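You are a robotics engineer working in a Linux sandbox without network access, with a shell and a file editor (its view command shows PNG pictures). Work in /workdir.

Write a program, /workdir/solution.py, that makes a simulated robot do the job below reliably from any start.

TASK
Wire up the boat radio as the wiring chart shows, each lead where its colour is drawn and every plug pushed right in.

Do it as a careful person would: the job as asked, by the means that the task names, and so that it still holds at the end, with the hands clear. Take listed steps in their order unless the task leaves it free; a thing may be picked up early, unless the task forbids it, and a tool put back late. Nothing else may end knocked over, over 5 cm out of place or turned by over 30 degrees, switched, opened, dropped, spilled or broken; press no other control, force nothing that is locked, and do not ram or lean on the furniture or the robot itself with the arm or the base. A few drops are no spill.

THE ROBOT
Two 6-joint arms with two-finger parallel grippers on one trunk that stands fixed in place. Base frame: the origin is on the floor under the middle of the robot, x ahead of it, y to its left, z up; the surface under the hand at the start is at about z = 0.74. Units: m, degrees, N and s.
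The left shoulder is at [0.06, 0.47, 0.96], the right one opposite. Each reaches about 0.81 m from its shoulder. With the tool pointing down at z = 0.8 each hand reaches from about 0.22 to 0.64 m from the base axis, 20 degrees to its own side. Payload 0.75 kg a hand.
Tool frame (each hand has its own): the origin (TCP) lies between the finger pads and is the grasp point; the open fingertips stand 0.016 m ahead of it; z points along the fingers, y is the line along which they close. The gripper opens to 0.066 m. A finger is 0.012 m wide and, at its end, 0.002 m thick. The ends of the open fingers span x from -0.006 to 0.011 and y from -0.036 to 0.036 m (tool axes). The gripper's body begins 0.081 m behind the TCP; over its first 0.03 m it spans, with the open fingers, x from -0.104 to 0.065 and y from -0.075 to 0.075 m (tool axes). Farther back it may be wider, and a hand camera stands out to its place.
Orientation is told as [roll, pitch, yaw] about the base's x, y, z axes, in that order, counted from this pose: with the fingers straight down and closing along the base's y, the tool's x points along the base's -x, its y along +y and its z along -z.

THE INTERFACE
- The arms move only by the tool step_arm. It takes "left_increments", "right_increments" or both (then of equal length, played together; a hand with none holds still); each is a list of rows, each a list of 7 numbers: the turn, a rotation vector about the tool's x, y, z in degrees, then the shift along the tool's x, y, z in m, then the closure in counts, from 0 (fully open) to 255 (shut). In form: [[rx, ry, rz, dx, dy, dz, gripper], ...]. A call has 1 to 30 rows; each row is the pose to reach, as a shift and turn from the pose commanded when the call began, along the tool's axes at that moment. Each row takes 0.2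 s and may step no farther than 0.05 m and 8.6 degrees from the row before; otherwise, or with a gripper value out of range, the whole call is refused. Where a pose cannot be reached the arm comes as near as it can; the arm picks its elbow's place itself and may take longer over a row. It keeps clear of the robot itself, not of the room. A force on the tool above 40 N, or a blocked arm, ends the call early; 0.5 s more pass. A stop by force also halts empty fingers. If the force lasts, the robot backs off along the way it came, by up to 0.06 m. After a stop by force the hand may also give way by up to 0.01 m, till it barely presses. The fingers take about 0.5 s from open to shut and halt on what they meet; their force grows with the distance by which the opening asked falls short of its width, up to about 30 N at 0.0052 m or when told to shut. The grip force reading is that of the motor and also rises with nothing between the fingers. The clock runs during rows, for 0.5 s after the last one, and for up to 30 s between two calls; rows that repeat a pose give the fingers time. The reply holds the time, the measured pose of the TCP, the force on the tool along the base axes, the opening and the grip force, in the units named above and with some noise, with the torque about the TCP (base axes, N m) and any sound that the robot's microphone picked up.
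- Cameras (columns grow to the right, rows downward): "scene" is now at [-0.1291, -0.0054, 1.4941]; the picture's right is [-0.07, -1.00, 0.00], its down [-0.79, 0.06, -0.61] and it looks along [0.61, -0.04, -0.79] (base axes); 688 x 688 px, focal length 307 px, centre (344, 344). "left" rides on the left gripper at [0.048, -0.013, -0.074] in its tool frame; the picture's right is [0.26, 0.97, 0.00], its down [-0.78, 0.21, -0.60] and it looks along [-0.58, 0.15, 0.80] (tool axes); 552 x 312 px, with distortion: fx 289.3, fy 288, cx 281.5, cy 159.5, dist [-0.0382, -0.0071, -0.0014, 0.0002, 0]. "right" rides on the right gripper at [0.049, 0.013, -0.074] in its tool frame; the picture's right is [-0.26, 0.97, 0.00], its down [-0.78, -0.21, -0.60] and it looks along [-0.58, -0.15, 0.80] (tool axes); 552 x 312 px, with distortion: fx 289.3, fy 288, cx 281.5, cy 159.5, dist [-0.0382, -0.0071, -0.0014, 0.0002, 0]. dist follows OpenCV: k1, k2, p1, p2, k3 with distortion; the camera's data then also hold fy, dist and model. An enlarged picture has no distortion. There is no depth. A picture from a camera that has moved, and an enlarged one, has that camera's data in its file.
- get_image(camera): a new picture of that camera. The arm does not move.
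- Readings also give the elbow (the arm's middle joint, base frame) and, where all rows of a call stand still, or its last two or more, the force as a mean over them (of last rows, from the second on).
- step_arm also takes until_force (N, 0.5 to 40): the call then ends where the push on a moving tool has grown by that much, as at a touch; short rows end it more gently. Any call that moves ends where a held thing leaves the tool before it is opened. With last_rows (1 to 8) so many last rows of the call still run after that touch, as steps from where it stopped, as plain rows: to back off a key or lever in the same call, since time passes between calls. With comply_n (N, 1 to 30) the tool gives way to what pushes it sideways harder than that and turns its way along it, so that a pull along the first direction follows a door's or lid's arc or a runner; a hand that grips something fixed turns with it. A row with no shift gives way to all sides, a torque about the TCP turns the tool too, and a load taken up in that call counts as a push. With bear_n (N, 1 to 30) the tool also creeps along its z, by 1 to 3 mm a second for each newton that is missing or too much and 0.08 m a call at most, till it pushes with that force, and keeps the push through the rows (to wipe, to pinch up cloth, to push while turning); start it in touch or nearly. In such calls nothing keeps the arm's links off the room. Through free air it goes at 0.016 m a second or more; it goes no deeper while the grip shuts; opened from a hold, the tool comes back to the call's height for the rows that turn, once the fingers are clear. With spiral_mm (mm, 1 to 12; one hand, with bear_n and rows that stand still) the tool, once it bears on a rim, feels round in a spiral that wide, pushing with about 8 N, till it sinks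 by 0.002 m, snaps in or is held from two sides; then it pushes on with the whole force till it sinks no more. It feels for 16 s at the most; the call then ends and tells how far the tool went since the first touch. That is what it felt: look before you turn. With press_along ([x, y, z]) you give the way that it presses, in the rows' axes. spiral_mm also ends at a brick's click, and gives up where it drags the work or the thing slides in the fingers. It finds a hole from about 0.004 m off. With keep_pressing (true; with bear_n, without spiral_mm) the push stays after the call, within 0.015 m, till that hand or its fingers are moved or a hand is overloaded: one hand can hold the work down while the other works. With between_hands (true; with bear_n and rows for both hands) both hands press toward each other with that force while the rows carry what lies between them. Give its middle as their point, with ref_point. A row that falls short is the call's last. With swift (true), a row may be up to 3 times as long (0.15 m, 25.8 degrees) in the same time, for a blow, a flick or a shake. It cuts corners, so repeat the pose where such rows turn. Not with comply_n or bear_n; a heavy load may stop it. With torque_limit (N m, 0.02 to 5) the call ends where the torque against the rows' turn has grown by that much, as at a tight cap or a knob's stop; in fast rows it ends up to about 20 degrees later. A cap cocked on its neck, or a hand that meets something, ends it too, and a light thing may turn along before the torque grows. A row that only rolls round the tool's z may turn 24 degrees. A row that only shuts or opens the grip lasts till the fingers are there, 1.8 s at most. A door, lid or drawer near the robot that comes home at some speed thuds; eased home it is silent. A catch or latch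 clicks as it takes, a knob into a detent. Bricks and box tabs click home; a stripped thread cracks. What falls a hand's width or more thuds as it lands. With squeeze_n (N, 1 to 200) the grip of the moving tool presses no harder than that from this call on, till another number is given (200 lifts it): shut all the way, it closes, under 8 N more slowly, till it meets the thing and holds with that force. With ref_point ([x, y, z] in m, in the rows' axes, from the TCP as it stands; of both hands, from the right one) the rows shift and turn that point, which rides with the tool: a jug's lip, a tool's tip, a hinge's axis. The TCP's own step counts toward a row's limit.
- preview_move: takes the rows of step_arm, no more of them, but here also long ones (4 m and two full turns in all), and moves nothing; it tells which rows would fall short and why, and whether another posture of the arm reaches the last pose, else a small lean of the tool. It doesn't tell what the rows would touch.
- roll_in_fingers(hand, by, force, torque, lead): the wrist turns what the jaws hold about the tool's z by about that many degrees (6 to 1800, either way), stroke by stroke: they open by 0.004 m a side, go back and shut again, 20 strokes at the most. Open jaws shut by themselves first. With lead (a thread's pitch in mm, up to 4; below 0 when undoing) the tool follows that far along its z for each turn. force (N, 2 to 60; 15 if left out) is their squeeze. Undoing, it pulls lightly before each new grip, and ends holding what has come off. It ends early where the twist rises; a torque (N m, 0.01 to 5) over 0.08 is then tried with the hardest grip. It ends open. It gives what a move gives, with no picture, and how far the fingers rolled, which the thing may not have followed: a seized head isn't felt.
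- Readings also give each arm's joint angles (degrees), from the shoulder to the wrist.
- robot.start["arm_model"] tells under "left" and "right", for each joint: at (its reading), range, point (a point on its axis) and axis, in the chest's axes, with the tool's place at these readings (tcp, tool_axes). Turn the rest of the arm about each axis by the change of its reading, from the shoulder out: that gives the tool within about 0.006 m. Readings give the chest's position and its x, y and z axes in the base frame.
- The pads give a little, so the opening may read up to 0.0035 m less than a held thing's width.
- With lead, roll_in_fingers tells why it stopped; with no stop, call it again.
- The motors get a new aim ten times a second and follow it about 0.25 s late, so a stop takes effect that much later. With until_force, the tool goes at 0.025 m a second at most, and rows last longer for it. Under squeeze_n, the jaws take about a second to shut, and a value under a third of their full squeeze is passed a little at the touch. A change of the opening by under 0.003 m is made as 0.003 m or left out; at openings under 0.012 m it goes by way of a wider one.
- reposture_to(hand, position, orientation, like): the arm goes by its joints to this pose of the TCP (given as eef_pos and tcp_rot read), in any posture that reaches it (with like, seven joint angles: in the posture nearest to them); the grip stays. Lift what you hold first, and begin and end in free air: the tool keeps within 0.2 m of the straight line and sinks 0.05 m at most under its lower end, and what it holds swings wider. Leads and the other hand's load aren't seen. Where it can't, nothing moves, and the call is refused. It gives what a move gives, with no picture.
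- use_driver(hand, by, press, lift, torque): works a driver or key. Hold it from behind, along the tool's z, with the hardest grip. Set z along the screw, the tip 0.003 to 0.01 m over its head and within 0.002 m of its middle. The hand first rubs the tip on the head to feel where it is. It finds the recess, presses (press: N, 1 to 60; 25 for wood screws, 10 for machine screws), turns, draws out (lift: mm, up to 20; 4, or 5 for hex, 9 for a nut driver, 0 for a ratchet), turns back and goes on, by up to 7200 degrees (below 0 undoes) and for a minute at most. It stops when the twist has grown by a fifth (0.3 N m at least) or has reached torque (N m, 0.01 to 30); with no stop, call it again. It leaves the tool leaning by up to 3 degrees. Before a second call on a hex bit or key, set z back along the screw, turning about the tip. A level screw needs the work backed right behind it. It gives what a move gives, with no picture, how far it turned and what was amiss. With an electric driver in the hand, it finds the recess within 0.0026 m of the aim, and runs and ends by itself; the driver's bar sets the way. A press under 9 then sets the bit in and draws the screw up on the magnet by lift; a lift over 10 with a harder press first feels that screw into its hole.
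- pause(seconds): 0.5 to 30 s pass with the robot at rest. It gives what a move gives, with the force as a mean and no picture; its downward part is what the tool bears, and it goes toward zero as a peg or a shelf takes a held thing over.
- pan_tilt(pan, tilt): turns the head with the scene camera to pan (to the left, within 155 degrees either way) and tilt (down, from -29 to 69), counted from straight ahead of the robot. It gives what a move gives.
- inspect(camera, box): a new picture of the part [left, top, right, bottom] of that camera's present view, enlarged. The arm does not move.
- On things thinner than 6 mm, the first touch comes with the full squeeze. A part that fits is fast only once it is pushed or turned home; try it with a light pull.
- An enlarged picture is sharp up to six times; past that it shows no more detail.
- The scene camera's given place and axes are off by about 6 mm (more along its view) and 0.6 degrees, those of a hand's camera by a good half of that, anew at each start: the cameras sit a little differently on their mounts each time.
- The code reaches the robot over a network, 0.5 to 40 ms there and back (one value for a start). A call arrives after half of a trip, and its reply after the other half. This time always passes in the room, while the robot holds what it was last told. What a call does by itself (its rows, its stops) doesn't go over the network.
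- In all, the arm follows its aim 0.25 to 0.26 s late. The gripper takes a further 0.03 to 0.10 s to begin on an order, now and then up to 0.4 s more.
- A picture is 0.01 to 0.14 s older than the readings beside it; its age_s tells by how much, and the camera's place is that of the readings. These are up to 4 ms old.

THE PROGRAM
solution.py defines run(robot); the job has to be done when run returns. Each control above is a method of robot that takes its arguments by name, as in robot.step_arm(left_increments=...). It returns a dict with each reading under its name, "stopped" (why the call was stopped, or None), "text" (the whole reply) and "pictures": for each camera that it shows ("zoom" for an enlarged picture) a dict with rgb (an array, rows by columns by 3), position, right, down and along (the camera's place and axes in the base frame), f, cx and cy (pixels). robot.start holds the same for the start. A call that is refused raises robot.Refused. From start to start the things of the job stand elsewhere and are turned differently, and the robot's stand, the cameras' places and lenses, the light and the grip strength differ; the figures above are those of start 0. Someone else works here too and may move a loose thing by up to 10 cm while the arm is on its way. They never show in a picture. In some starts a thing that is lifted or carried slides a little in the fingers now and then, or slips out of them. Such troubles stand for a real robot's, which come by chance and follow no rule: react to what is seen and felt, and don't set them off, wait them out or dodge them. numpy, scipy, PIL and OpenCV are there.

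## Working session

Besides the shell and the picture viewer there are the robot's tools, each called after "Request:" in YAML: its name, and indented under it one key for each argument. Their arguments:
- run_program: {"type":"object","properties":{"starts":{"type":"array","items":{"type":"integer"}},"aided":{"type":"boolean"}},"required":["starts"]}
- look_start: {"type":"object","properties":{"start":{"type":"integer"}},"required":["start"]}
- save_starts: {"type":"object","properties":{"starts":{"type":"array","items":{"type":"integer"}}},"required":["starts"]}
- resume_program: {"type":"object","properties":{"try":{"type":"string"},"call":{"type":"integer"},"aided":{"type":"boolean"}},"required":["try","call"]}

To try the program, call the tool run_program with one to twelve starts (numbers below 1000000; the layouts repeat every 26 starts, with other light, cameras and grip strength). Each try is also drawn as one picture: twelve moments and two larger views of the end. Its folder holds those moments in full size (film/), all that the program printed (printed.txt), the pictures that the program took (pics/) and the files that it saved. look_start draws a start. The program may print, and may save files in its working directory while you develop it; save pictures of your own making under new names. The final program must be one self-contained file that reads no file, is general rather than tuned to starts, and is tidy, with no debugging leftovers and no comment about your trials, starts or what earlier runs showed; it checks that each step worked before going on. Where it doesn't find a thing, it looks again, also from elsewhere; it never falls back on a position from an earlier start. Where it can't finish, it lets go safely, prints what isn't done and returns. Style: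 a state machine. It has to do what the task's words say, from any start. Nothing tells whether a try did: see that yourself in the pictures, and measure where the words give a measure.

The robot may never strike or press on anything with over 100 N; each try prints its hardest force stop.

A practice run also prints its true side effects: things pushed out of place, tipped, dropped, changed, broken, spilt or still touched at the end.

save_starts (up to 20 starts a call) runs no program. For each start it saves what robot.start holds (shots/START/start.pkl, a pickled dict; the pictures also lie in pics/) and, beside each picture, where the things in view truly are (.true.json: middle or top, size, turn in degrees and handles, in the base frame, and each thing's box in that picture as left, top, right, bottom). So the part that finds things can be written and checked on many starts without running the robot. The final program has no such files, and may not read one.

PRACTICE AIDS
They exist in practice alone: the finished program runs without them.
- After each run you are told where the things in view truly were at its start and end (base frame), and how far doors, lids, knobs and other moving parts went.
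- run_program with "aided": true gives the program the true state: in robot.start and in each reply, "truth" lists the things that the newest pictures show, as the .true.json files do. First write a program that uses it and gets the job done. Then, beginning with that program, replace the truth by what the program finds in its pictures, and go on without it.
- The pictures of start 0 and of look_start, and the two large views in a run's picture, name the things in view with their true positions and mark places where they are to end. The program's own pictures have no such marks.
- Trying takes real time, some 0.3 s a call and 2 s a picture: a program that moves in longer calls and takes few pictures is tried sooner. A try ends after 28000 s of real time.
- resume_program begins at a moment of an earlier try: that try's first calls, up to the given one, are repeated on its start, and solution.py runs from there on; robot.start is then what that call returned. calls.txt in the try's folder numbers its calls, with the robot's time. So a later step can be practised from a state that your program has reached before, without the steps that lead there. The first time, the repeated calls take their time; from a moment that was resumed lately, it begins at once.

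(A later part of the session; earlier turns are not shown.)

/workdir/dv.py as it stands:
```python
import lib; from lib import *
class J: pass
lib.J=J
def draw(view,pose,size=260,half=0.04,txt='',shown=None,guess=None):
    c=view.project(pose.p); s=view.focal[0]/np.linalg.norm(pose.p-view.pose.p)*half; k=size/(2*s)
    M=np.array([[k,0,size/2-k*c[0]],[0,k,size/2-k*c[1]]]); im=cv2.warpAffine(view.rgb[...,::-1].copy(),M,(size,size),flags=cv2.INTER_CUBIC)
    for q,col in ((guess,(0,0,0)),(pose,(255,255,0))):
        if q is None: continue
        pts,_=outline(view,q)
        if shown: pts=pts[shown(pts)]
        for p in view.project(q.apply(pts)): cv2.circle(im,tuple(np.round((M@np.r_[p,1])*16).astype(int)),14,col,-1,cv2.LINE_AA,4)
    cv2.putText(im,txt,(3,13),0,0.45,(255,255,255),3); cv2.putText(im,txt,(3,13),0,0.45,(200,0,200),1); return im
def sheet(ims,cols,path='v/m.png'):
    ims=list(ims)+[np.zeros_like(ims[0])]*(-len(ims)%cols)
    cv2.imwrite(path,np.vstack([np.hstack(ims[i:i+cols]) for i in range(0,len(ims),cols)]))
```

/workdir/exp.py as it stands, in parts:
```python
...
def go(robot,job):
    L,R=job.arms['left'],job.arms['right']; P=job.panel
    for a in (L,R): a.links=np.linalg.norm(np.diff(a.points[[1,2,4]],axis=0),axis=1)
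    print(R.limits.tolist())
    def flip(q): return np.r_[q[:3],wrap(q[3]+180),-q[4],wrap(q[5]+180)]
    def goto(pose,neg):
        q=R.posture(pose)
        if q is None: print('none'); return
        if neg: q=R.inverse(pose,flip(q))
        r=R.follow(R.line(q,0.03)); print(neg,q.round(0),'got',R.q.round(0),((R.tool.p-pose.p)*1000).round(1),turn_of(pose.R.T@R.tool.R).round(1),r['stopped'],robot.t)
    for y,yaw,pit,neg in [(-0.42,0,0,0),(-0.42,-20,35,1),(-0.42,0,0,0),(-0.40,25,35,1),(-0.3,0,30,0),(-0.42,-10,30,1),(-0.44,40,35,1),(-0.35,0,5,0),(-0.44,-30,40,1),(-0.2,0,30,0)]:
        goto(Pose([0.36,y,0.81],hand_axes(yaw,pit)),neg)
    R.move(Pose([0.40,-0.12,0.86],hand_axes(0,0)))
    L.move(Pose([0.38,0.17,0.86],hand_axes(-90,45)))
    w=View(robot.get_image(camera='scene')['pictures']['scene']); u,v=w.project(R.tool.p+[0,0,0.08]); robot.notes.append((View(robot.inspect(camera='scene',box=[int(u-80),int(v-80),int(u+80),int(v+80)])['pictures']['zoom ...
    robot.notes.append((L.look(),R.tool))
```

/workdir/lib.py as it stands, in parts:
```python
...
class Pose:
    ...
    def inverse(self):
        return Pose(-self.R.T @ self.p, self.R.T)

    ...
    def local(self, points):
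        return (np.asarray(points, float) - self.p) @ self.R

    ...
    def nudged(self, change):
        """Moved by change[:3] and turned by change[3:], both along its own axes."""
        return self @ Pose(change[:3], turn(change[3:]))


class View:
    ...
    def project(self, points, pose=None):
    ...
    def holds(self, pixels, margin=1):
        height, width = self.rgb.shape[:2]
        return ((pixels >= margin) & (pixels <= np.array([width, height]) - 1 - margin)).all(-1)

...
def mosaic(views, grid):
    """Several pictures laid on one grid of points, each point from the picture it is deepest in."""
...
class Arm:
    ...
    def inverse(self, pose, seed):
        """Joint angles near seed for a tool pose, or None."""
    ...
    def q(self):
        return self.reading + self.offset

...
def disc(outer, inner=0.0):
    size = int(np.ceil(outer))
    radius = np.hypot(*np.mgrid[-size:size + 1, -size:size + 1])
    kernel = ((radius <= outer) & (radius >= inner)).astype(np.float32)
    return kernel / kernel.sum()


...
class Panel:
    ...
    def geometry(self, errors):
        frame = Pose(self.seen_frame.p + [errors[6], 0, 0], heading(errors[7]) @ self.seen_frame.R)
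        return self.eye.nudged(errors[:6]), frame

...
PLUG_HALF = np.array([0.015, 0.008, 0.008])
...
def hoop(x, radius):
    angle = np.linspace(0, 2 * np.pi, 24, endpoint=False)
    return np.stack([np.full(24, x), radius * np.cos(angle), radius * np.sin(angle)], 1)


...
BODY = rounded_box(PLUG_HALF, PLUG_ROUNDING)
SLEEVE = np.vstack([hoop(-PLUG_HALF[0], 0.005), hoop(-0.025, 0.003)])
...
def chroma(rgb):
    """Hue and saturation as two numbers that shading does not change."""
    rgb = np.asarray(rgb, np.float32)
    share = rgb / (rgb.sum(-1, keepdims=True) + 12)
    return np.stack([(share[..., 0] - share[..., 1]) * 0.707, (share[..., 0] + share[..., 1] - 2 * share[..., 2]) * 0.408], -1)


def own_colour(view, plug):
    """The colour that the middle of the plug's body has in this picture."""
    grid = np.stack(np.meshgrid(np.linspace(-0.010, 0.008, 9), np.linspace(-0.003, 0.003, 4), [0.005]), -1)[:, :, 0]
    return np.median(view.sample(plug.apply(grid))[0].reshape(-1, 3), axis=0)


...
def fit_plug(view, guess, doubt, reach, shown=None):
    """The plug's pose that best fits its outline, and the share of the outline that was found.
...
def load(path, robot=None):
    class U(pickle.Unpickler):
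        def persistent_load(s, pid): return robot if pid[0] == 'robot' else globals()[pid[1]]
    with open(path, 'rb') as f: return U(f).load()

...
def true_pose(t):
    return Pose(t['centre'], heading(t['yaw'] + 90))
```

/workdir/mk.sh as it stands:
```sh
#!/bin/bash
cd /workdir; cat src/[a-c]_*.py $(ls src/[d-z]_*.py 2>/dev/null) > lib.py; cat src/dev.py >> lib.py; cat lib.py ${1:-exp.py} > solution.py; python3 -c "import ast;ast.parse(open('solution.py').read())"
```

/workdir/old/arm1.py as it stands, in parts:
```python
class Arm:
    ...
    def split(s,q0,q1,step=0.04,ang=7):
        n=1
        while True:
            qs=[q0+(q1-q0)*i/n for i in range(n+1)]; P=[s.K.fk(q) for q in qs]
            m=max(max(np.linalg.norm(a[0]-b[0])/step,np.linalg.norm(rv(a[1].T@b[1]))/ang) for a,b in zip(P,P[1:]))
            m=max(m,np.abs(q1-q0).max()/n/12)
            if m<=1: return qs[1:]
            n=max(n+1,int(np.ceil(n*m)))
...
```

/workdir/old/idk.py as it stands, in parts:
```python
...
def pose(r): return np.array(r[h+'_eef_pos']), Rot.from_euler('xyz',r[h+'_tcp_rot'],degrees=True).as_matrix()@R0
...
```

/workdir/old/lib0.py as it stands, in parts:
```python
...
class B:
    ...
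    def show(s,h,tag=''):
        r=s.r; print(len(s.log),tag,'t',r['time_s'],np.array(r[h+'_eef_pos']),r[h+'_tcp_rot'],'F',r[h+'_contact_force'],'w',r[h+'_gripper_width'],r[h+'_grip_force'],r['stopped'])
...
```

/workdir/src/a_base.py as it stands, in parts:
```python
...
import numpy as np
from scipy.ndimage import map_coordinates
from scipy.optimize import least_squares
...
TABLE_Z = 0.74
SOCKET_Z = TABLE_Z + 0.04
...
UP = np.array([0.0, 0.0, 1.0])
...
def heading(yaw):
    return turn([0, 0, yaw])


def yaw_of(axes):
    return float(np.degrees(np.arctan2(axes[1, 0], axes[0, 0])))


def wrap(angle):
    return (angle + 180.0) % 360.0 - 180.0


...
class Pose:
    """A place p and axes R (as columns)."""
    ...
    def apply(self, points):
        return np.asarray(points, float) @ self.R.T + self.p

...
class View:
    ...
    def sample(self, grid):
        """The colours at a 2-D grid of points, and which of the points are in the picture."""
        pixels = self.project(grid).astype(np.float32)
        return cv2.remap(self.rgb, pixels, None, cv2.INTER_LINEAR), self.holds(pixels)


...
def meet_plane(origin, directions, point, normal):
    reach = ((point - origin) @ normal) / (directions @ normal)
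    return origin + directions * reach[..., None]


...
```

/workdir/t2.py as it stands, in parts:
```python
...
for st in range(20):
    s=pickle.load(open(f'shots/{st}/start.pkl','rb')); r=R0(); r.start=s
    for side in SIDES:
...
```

View /workdir/v/m.png

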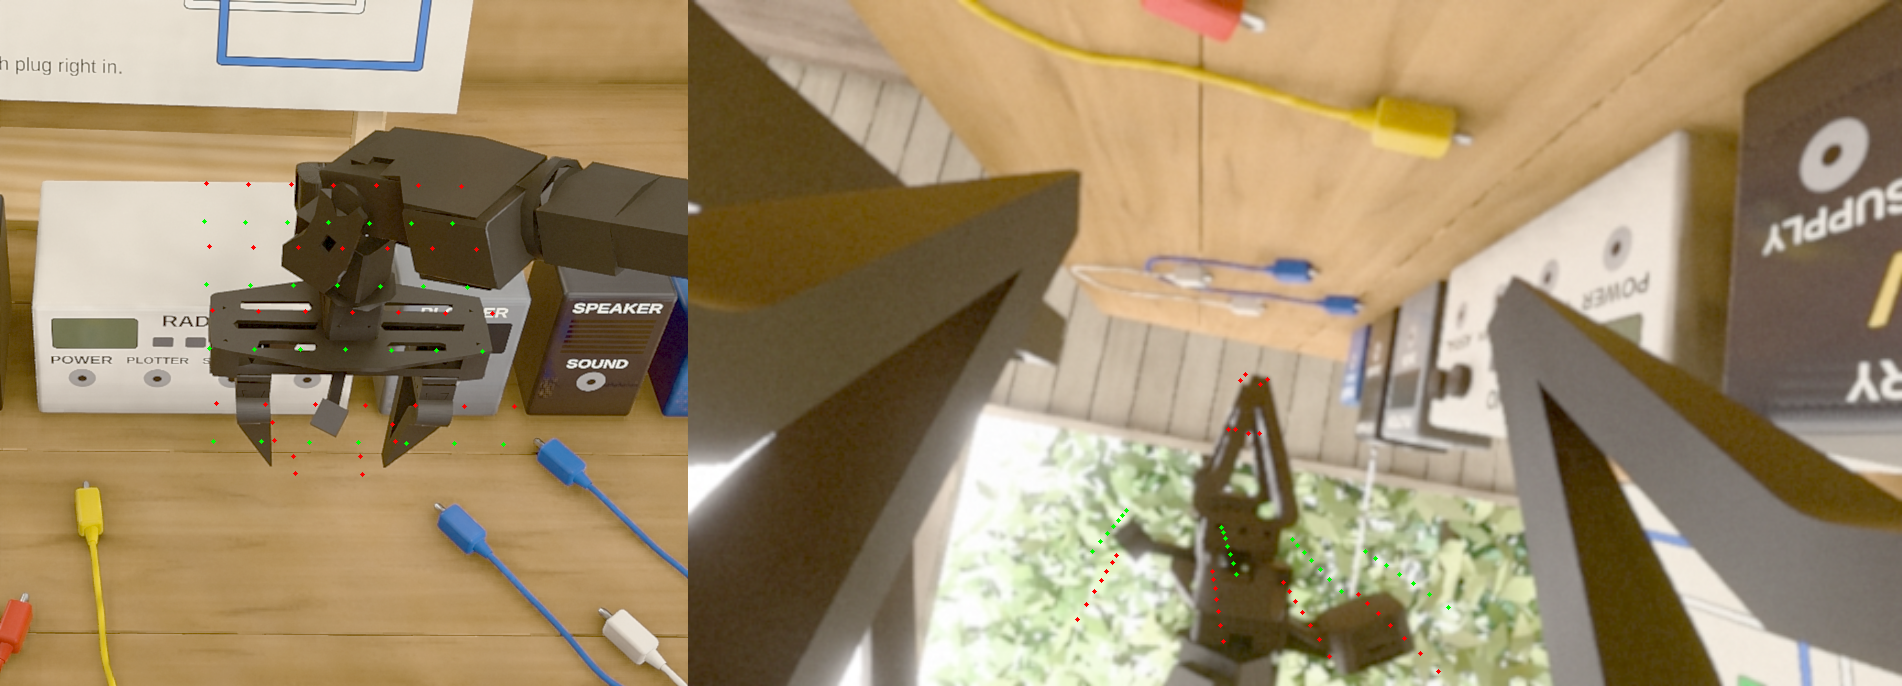

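```bash
cd /workdir; cat > t6.py <<'E'
from dv import *
import json,glob
import matplotlib; matplotlib.use('Agg'); import matplotlib.pyplot as plt
fig,ax=plt.subplots(1,2,figsize=(14,6.5))
for st in range(20):
    s=pickle.load(open(f'shots/{st}/start.pkl','rb'))
    for cam in ('scene','left','right'):
        im=s['pictures'][cam]['rgb']; tr=json.load(open(f'shots/{st}/pics/000_{cam}.true.json')); tr=tr if isinstance(tr,list) else tr.get('things',tr)
        wood=np.median((im[340:400,200:480] if cam=='scene' else im[:70,100:450]).reshape(-1,3),axis=0)
        for t in tr:
            if not t['name'].endswith('plug') or cam=='scene': continue
            b=t['box'] if 'box' in t else [v for k,v in t.items() if 'box' in k][0]
            u,v=int((b[0]+b[2])/2),int((b[1]+b[3])/2)
            if not(5<u<545 and 5<v<305) or b[2]-b[0]<10 or b[3]-b[1]<14: continue
            c=np.median(im[v-1:v+2,u-1:u+2].reshape(-1,3),axis=0)
            if c.max()<70: continue
            col=t['name'].split()[0]; col='k' if col=='white' else 'gold' if col=='yellow' else col
            ax[0].plot(*chroma(c),'.',color=col); ax[1].plot(*chroma(c/wood*[170,120,70]),'.',color=col)
        ax[0].plot(*chroma(wood),'x',color='brown' if cam=='scene' else 'orange')
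ax[1].plot(*chroma([170,120,70]),'x',color='brown')
for a in ax: a.grid(); a.set_aspect('equal')
plt.tight_layout(); plt.savefig('v/m.png',dpi=90)
E
python3 t6.py
```

```text
Traceback (most recent call last):
  File "/workdir/t6.py", line 3, in <module>
    import matplotlib; matplotlib.use('Agg'); import matplotlib.pyplot as plt
    ^^^^^^^^^^^^^^^^^
ModuleNotFoundError: No module named 'matplotlib'
```

View /workdir/v/m.png

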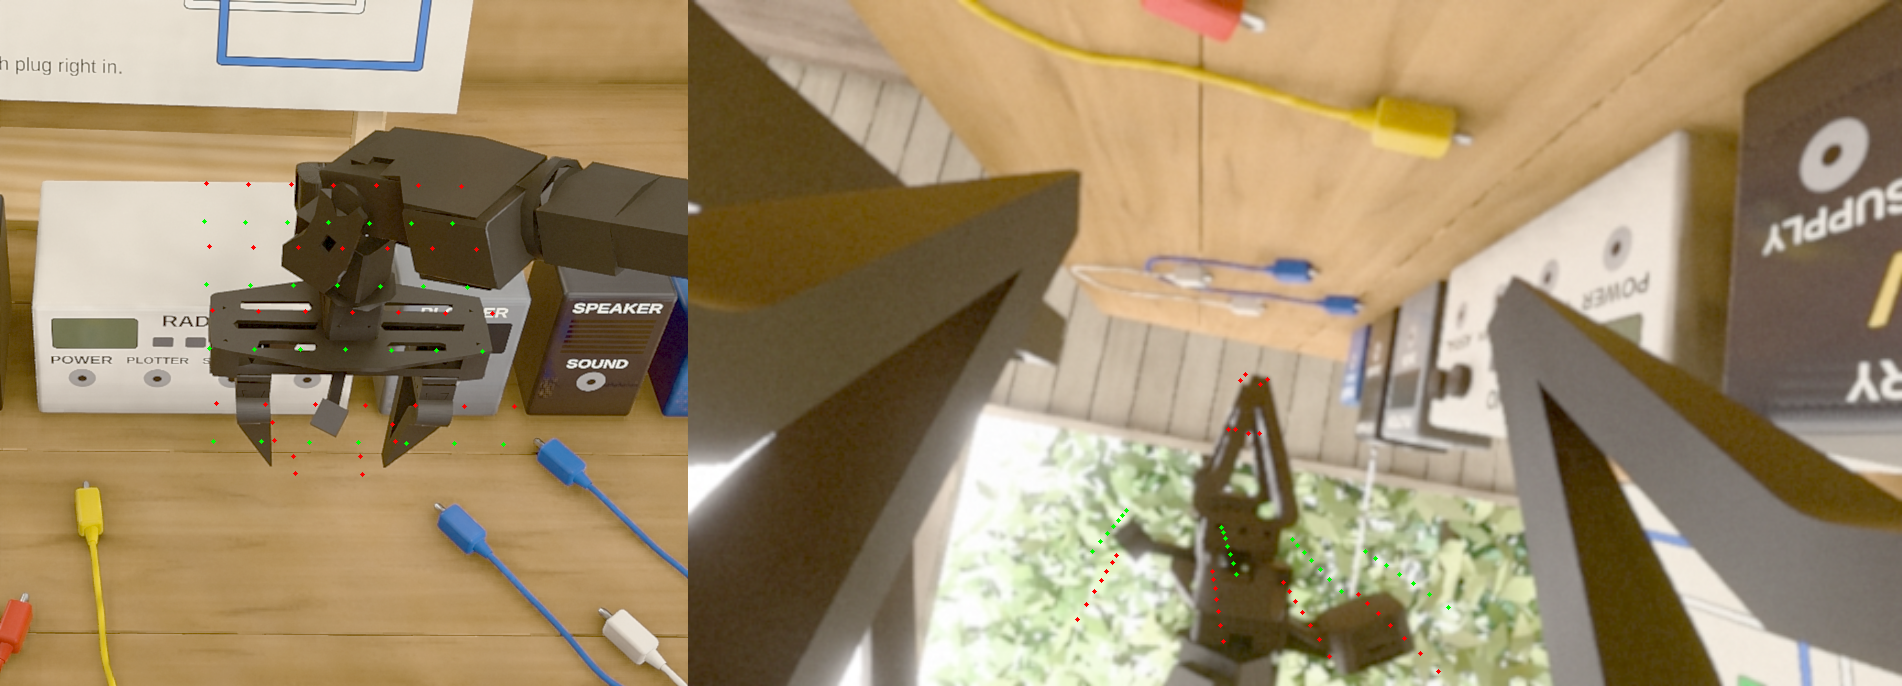

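```bash
cd /workdir; cat > t6.py <<'E'
from dv import *
import json,glob,collections
D=collections.defaultdict(list); E=collections.defaultdict(list); G=collections.defaultdict(list)
for st in range(20):
    s=pickle.load(open(f'shots/{st}/start.pkl','rb'))
    for cam in ('scene','left','right'):
        im=s['pictures'][cam]['rgb']; tr=json.load(open(f'shots/{st}/pics/000_{cam}.true.json')); tr=tr if isinstance(tr,list) else tr.get('things',tr)
        wood=np.median((im[340:400,200:480] if cam=='scene' else im[:70,100:450]).reshape(-1,3),axis=0)
        for t in tr:
            if not t['name'].endswith('plug') or cam=='scene': continue
            b=t['box'] if 'box' in t else [v for k,v in t.items() if 'box' in k][0]
            u,v=int((b[0]+b[2])/2),int((b[1]+b[3])/2)
            if not(5<u<545 and 5<v<305) or b[2]-b[0]<10 or b[3]-b[1]<14: continue
            c=np.median(im[v-1:v+2,u-1:u+2].reshape(-1,3),axis=0)
            if c.max()<90: continue
            col=t['name'].split()[0]
            D[col].append(chroma(c)); E[col].append(chroma(c/wood*[170,120,70])); G[col].append(c/wood*[170,120,70])
        D['wood'+cam[0]].append(chroma(wood)); E['wood'+cam[0]].append(chroma([170,120,70])); G['wood'+cam[0]].append(wood)
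for k in D: print(k,len(D[k]),'raw',np.percentile(D[k],[5,50,95],axis=0).T.round(2).tolist(),'norm',np.percentile(E[k],[5,50,95],axis=0).T.round(2).tolist(),np.median(G[k],axis=0).round())
E
python3 t6.py | sed 's/\([0-9]\.[0-9][0-9]\)[0-9]*/\1/g'
```

```text
Traceback (most recent call last):
  File "/workdir/t6.py", line 11, in <module>
    b=t['box'] if 'box' in t else [v for k,v in t.items() if 'box' in k][0]
                                  ~~~~~~~~~~~~~~~~~~~~~~~~~~~~~~~~~~~~~~^^^
IndexError: list index out of range
```

```bash
cd /workdir; cat > t6.py <<'E'
from dv import *
import collections
D=collections.defaultdict(list); E=collections.defaultdict(list); G=collections.defaultdict(list)
tops=[]
for st in (0,2,4,5):
    job=load(f'v/job{st}.pkl'); P=job.panel; eye=P.geometry(P.errors)[0]
    for v in job.T: v.pose=v.given.nudged(np.zeros(6)); v.pose=eye@P.eye.inverse()@v.given
    xs,ys=np.meshgrid(np.arange(0.53,0.19,-0.001),np.arange(0.5,-0.58,-0.001),indexing='ij')
    top,seen=mosaic(job.T,np.stack([xs,ys,0*xs+0.748],-1)); tops.append(top[...,::-1])
    for v in job.T+[s[1] for s in P.sightings]:
        hand=v.dist.any(); wood=np.median((v.rgb[:70,100:450] if hand else top[30:280]).reshape(-1,3),axis=0)
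        for t in job.truth:
            if not t['name'].endswith('plug'): continue
            pl=true_pose(t)
            if not v.holds(v.project(pl.p),25) or v.pose.local(pl.p)[2]<0.05: continue
            c=own_colour(v,pl)
            if c.max()<80: continue
            col=t['name'].split()[0]+('H' if hand else 'S')
            D[col].append(chroma(c)); E[col].append(chroma(c/wood*[170,120,70])); G[col].append(c/wood*[170,120,70])
        k='wood'+('H' if hand else 'S'); D[k].append(chroma(wood)); E[k].append(chroma([170,120,70])); G[k].append(wood)
f=lambda a:np.round(np.percentile(a,[5,50,95],axis=0).T*100).astype(int).tolist()
for k in sorted(D): print(k,len(D[k]),'raw',f(D[k]),'norm',f(E[k]),np.median(G[k],axis=0).round())
cv2.imwrite('v/m.png',np.vstack(tops))
E
python3 t6.py
```

```text
blueH 13 raw [[-12, -9, -4], [-32, -27, -15]] norm [[-13, -9, -4], [-31, -23, -15]] [ 48. 104. 176.]
blueS 7 raw [[-14, -11, 0], [-34, -29, 0]] norm [[-13, -10, 0], [-39, -33, -2]] [ 44. 105. 236.]
greenH 21 raw [[-31, -26, 8], [8, 11, 19]] norm [[-30, -26, 10], [9, 12, 20]] [ 51. 142.  58.]
greenS 7 raw [[-37, -35, -34], [10, 11, 16]] norm [[-36, -34, -33], [9, 10, 11]] [ 29. 154.  61.]
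redH 10 raw [[16, 24, 45], [10, 15, 32]] norm [[16, 24, 44], [13, 17, 32]] [202.  73.  59.]
redS 8 raw [[33, 39, 42], [22, 28, 31]] norm [[33, 39, 42], [21, 27, 30]] [228.  50.  32.]
whiteH 9 raw [[0, 1, 2], [0, 2, 4]] norm [[1, 2, 2], [3, 5, 6]] [231. 215. 188.]
whiteS 8 raw [[0, 1, 3], [0, 3, 5]] norm [[0, 1, 3], [-4, -1, 4]] [275. 268. 298.]
woodH 48 raw [[7, 9, 11], [12, 15, 19]] norm [[10, 10, 10], [16, 16, 16]] [180. 130.  79.]
woodS 12 raw [[9, 10, 11], [17, 18, 21]] norm [[10, 10, 10], [16, 16, 16]] [136.  95.  52.]
yellowH 24 raw [[3, 6, 8], [17, 25, 35]] norm [[4, 7, 8], [16, 26, 36]] [224. 181.  58.]
yellowS 7 raw [[6, 7, 8], [28, 32, 34]] norm [[6, 7, 7], [28, 31, 33]] [276. 223.  42.]
```

View /workdir/v/m.png

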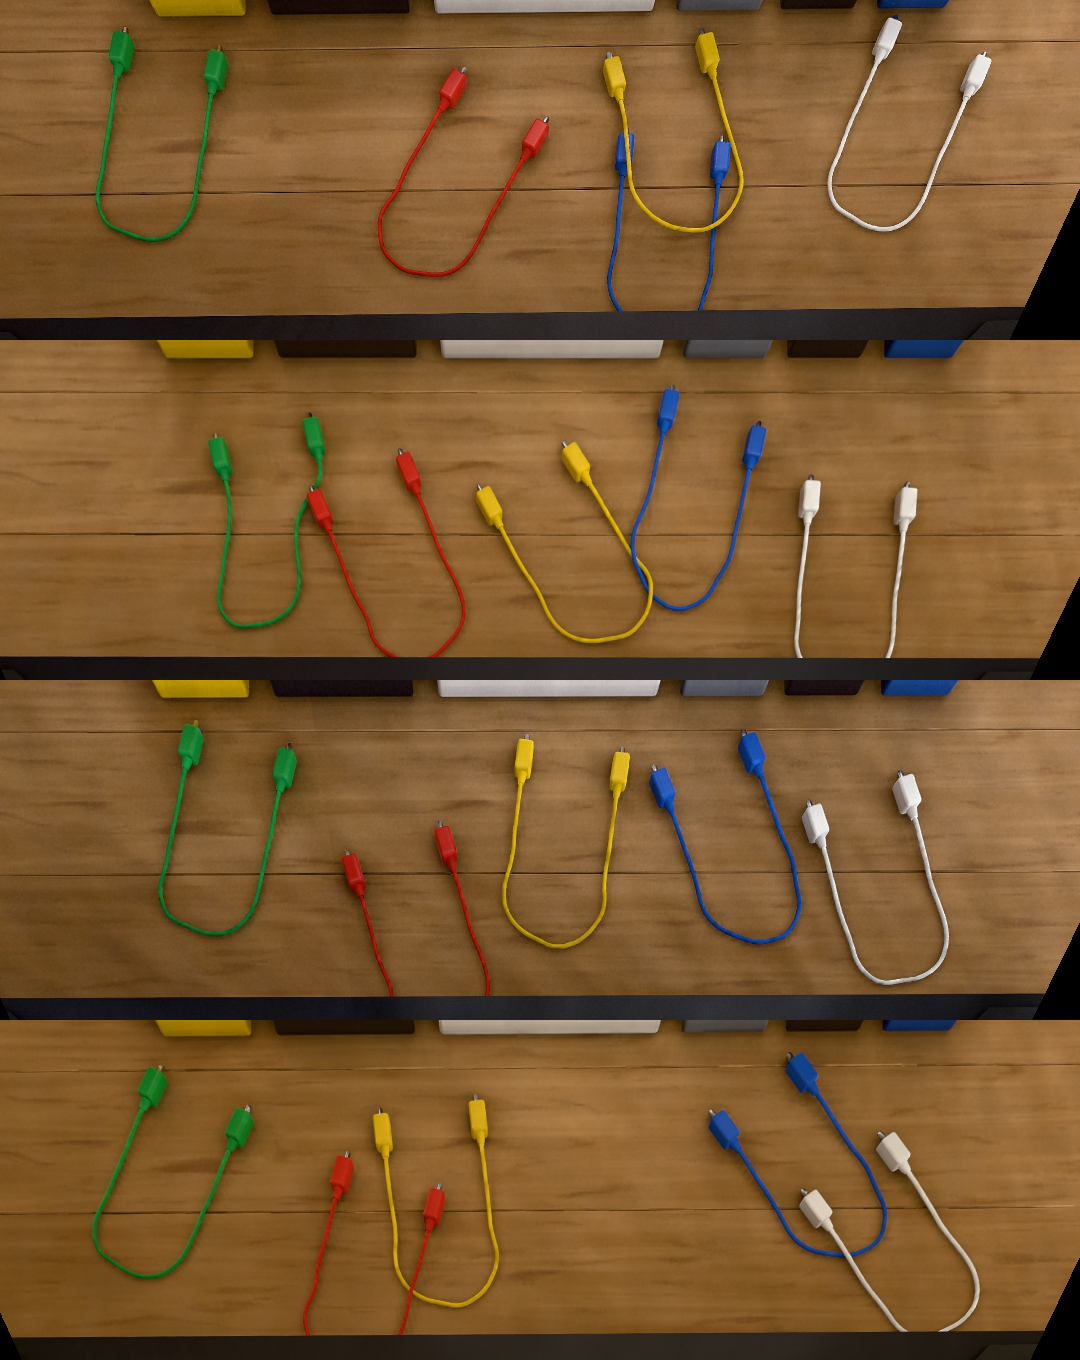

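```bash
cd /workdir; cat > src/e_table.py <<'E'


# ---------------------------------------------------------------- the leads on the table

COLOURS = ("yellow", "red", "green", "white", "blue")
PLUG_Z = TABLE_Z + PLUG_HALF[2]
CORD_LENGTH = 0.38
WOOD = np.array([170.0, 120.0, 70.0])
SWATCHES = (("yellow", (255, 208, 45)), ("yellow", (200, 150, 25)), ("yellow", (250, 220, 100)),
            ("red", (210, 50, 35)), ("red", (230, 85, 65)), ("green", (35, 148, 58)), ("green", (75, 150, 70)),
            ("blue", (45, 105, 215)), ("blue", (70, 110, 175)), ("white", (255, 250, 250)), ("white", (195, 175, 150)),
            (None, WOOD), (None, (215, 160, 100)), (None, (110, 70, 30)), (None, (90, 70, 50)), (None, (45, 45, 50)))


def classify(rgb, wood):
    """For each colour the index in COLOURS, or -1 for anything else; wood is the table's colour there."""
    def traits(colour):
        return np.concatenate([chroma(colour), 0.16 * np.log(np.sum(colour, -1, keepdims=True) + 20.0)], -1)
    seen = traits(np.asarray(rgb, np.float32) * (WOOD / np.maximum(wood, 10)).astype(np.float32))
    nearest = np.argmin([((seen - traits(swatch)) ** 2).sum(-1) for _, swatch in SWATCHES], axis=0)
    return np.array([COLOURS.index(name) if name else -1 for name, _ in SWATCHES])[nearest]


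def cord_between(a, b):
    """Points along the likely course of a cord between two plugs."""
    ends = [plug.apply([SLEEVE[:, 0].min(), 0, 0]) for plug in (a, b)]
    t = np.linspace(0, 1, 60)[:, None]
    for reach in np.arange(0.05, 0.26, 0.01):
        course = ((1 - t) ** 3 * ends[0] + 3 * (1 - t) ** 2 * t * (ends[0] - reach * a.R[:, 0])
                  + 3 * (1 - t) * t ** 2 * (ends[1] - reach * b.R[:, 0]) + t ** 3 * ends[1])
        if np.linalg.norm(np.diff(course, axis=0), axis=1).sum() > CORD_LENGTH:
            break
    return np.vstack([a.p, course, b.p])


class Table:
    """What the scene camera shows of the leads: a map from above, the loose plugs and the filled sockets."""

    STEP = 0.001

    def __init__(self, views, panel, wiring, seats):
        self.views, self.frame, self.eye = views, panel.frame, views[0].pose.p
        first, last = panel.frame.local(panel.sockets[[0, -1]])[:, 1]
        self.corner = np.array([-0.008, first + 0.21])
        xs, ys = np.meshgrid(np.arange(self.corner[0], -0.32, -self.STEP),
                             np.arange(self.corner[1], last - 0.17, -self.STEP), indexing="ij")
        self.grid = self.frame.apply(np.stack([xs, ys, np.full_like(xs, PLUG_Z - SOCKET_Z)], -1))
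        image, seen = mosaic(views, self.grid)
        self.wood = median_filter(np.median(image[20:260], axis=0), (81, 1), mode="nearest")
        self.labels = np.where(seen, classify(image, self.wood), -1)
        leads = cv2.morphologyEx((self.labels >= 0).astype(np.uint8), cv2.MORPH_OPEN, np.ones((3, 3)))
        self.room = cv2.distanceTransform(1 - leads, cv2.DIST_L2, 3) * self.STEP
        self.gaps = {k: gap for k, seat in seats.items() if (gap := self.gap_at(seat, wiring[k])) is not None}
        self.loose = [(colour, plug) for colour in COLOURS
                      for plug in self.find_plugs(colour)[:2 - sum(wiring[k] == colour for k in self.gaps)]]

    def pixels(self, points):
        """Column and row of the map at which points of the room show."""
        flat = meet_plane(self.eye, np.asarray(points) - self.eye, PLUG_Z * UP, UP)
        return ((self.corner - self.frame.local(flat)[..., :2]) / self.STEP)[..., ::-1]

    def lookup(self, chart, points):
        u, v = np.moveaxis(np.round(self.pixels(points)).astype(int), -1, 0)
        return chart[np.clip(v, 0, chart.shape[0] - 1), np.clip(u, 0, chart.shape[1] - 1)]

    def best_view(self, point):
        return min(self.views, key=lambda view: np.abs(view.project(point) - np.array(view.rgb.shape[1::-1]) / 2).max())

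    def silhouette(self, plug, corner, shape):
        mask = np.zeros(shape, np.uint8)
        for part in (BODY, SLEEVE, np.vstack([hoop(-0.025, 0.0025), hoop(-0.034, 0.0025)])):
            hull = cv2.convexHull(np.round((self.pixels(plug.apply(part)) - corner) * 8).astype(np.int32))
            cv2.fillConvexPoly(mask, hull, 1, shift=3)
        return mask

    def find_plugs(self, colour):
        """The poses of the plugs of one colour that lie on the table, the surest first."""
        own = (self.labels == COLOURS.index(colour)).astype(np.float32)
        bare = (self.labels < 0).astype(np.float32)
        density = cv2.GaussianBlur(cv2.filter2D(own, -1, disc(9)), (0, 0), 2)
        peaks = np.argwhere((density == cv2.dilate(density, np.ones((15, 15)))) & (density > 0.45))
        own, bare = np.pad(own, 60), np.pad(bare, 60)
        found = []
        for v, u in sorted(peaks, key=lambda vu: -density[tuple(vu)])[:8]:
            guesses = []
            for yaw in range(0, 360, 12):
                inside = self.silhouette(Pose(self.grid[v, u], heading(yaw)), [u - 42, v - 42], (85, 85))
                around = cv2.dilate(inside, disc(5).astype(bool).astype(np.uint8)) - cv2.dilate(inside, np.ones((3, 3)))
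                window = np.s_[v + 8:v + 113, u + 8:u + 113]
                score = (cv2.matchTemplate(own[window] - bare[window], np.float32(inside / inside.sum()), cv2.TM_CCORR)
                         - cv2.matchTemplate(own[window], np.float32(around / around.sum()), cv2.TM_CCORR))
                _, best, _, (du, dv) = cv2.minMaxLoc(score)
                guesses.append((best, Pose(self.grid[v, u] - self.frame.R @ [dv - 10, du - 10, 0] * self.STEP, heading(yaw))))
            found.append(max(guesses, key=lambda guess: guess[0]))
        plugs = []
        for score, guess in sorted(found, key=lambda guess: -guess[0]):
            if score > 0.35 and all(np.linalg.norm(guess.p - other.p) > 0.015 for other in plugs):
                plug, share = fit_plug(self.best_view(guess.p), guess, [0.002, 0.002, 0.0005, 2, 2, 6], 0.003)
                plug = plug if share > 0.5 else guess
                plugs.append(Pose([*plug.p[:2], PLUG_Z], heading(yaw_of(plug.R))))
        return plugs

    def gap_at(self, seat, colour):
        """How far a plug of this colour stands out of its seat, or None if there is none."""
        view = self.best_view(seat.p)
        face = seat.apply([[[PLUG_HALF[0], y, z] for y in (-0.002, 0, 0.002)] for z in (-0.002, 0, 0.002)])
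        wood = self.wood[int(self.pixels(seat.p)[0])]
        if np.mean(classify(view.sample(face)[0], wood) == COLOURS.index(colour)) < 0.75:
            return None
        plug, _ = fit_plug(view, seat, [0.003, 0.0005, 0.0002, 8, 0.5, 0.5], 0.005)
        return float(-seat.local(plug.p)[0])

    def obstruction(self, plug, along):
        """The share of the fingers' places, at this spot along a plug, that other cords or plugs take up."""
        points = plug.apply([[along + x, side * y, z] for x in np.linspace(-0.012, 0.008, 11) for side in (-1, 1)
                             for y in (0.010, 0.013, 0.016, 0.019) for z in (-0.005, 0.002, 0.010)])
        itself = cv2.dilate(self.silhouette(plug, [0, 0], self.room.shape), np.ones((5, 5)))
        return float(np.mean(self.lookup((self.room == 0) & (itself == 0), points)))
E
sed -i 's/from scipy.ndimage import map_coordinates/from scipy.ndimage import map_coordinates, median_filter/' src/a_base.py
./mk.sh; cat > t6.py <<'E'
from dv import *
W=['yellow','yellow','red','red','green','white','blue','green','white','blue']
pal=np.array([[0,220,255],[0,0,255],[0,180,0],[255,255,255],[255,80,0],[40,40,40]],np.uint8)
tops=[]
for st in (0,2,4,5):
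    job=load(f'v/job{st}.pkl'); P=job.panel; eye=P.geometry(P.errors)[0]
    for v in job.T: v.pose=eye@P.eye.inverse()@v.given
    seats={k:Pose(P.sockets[k],P.frame.R)@Pose([-0.015,0,0],np.eye(3)) for k in range(10)}
    t=time.time(); T=Table(job.T,P,W,seats); print(st,T.gaps,round(time.time()-t,1))
    o=[]
    for c,p in T.loose:
        tr=min((true_pose(t) for t in job.truth if t['name']==c+' radio plug'),key=lambda q:np.linalg.norm(q.p-p.p))
        o.append(f"{c[0]} {((p.p-tr.p)[:2]*1000).round().astype(int)} {wrap(yaw_of(p.R)-yaw_of(tr.R)):.0f} o{T.obstruction(p,0):.2f}")
    print(' | '.join(o)); tops.append(pal[T.labels])
cv2.imwrite('v/m.png',np.vstack(tops[:2]))
E
python3 t6.py
```

```text
0 {} 1.0
y [7 4] 1 o0.00 | y [8 4] 0 o0.00 | r [4 4] 1 o0.00 | r [4 3] 2 o0.00 | g [1 8] 3 o0.00 | g [3 7] 3 o0.00 | w [11  2] 0 o0.00 | w [10  3] 1 o0.00 | b [8 3] 0 o0.17 | b [6 2] -174 o0.00
2 {} 0.9
y [0 0] -0 o0.00 | y [ 0 -1] -0 o0.00 | r [0 0] -0 o0.08 | r [1 0] -1 o0.00 | g [1 1] 1 o0.00 | g [1 1] 2 o0.00 | w [ 0 -2] -0 o0.00 | w [ 0 -3] -0 o0.00 | b [ 0 -3] -2 o0.00 | b [ 1 -2] -1 o0.00
4 {} 0.9
y [1 0] 1 o0.00 | y [1 1] -1 o0.00 | r [1 2] -0 o0.00 | r [0 2] -0 o0.00 | g [1 4] 3 o0.00 | g [1 4] 2 o0.00 | w [3 0] -0 o0.00 | w [ 3 -1] -0 o0.00 | b [3 1] -1 o0.00 | b [2 0] -0 o0.00
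5 {} 1.0
y [4 0] 0 o0.00 | y [3 1] 1 o0.00 | r [3 1] 3 o0.00 | r [3 1] 1 o0.00 | g [1 2] 4 o0.00 | g [2 1] 2 o0.00 | w [ 6 -2] 0 o0.00 | w [ 6 -2] 0 o0.00 | b [ 7 -1] -2 o0.00 | b [ 6 -1] -1 o0.00Traceback (most recent call last):
  File "/workdir/t6.py", line 15, in <module>
    cv2.imwrite('v/m.png',np.vstack(tops[:2]))
                          ~~~~~~~~~^^^^^^^^^^
    return _nx.concatenate(arrs, 0, dtype=dtype, casting=casting)
           ~~~~~~~~~~~~~~~^^^^^^^^^^^^^^^^^^^^^^^^^^^^^^^^^^^^^^^
ValueError: all the input array dimensions except for the concatenation axis must match exactly, but along dimension 1, the array at index 0 has size 1096 and the array at index 1 has size 1095
```

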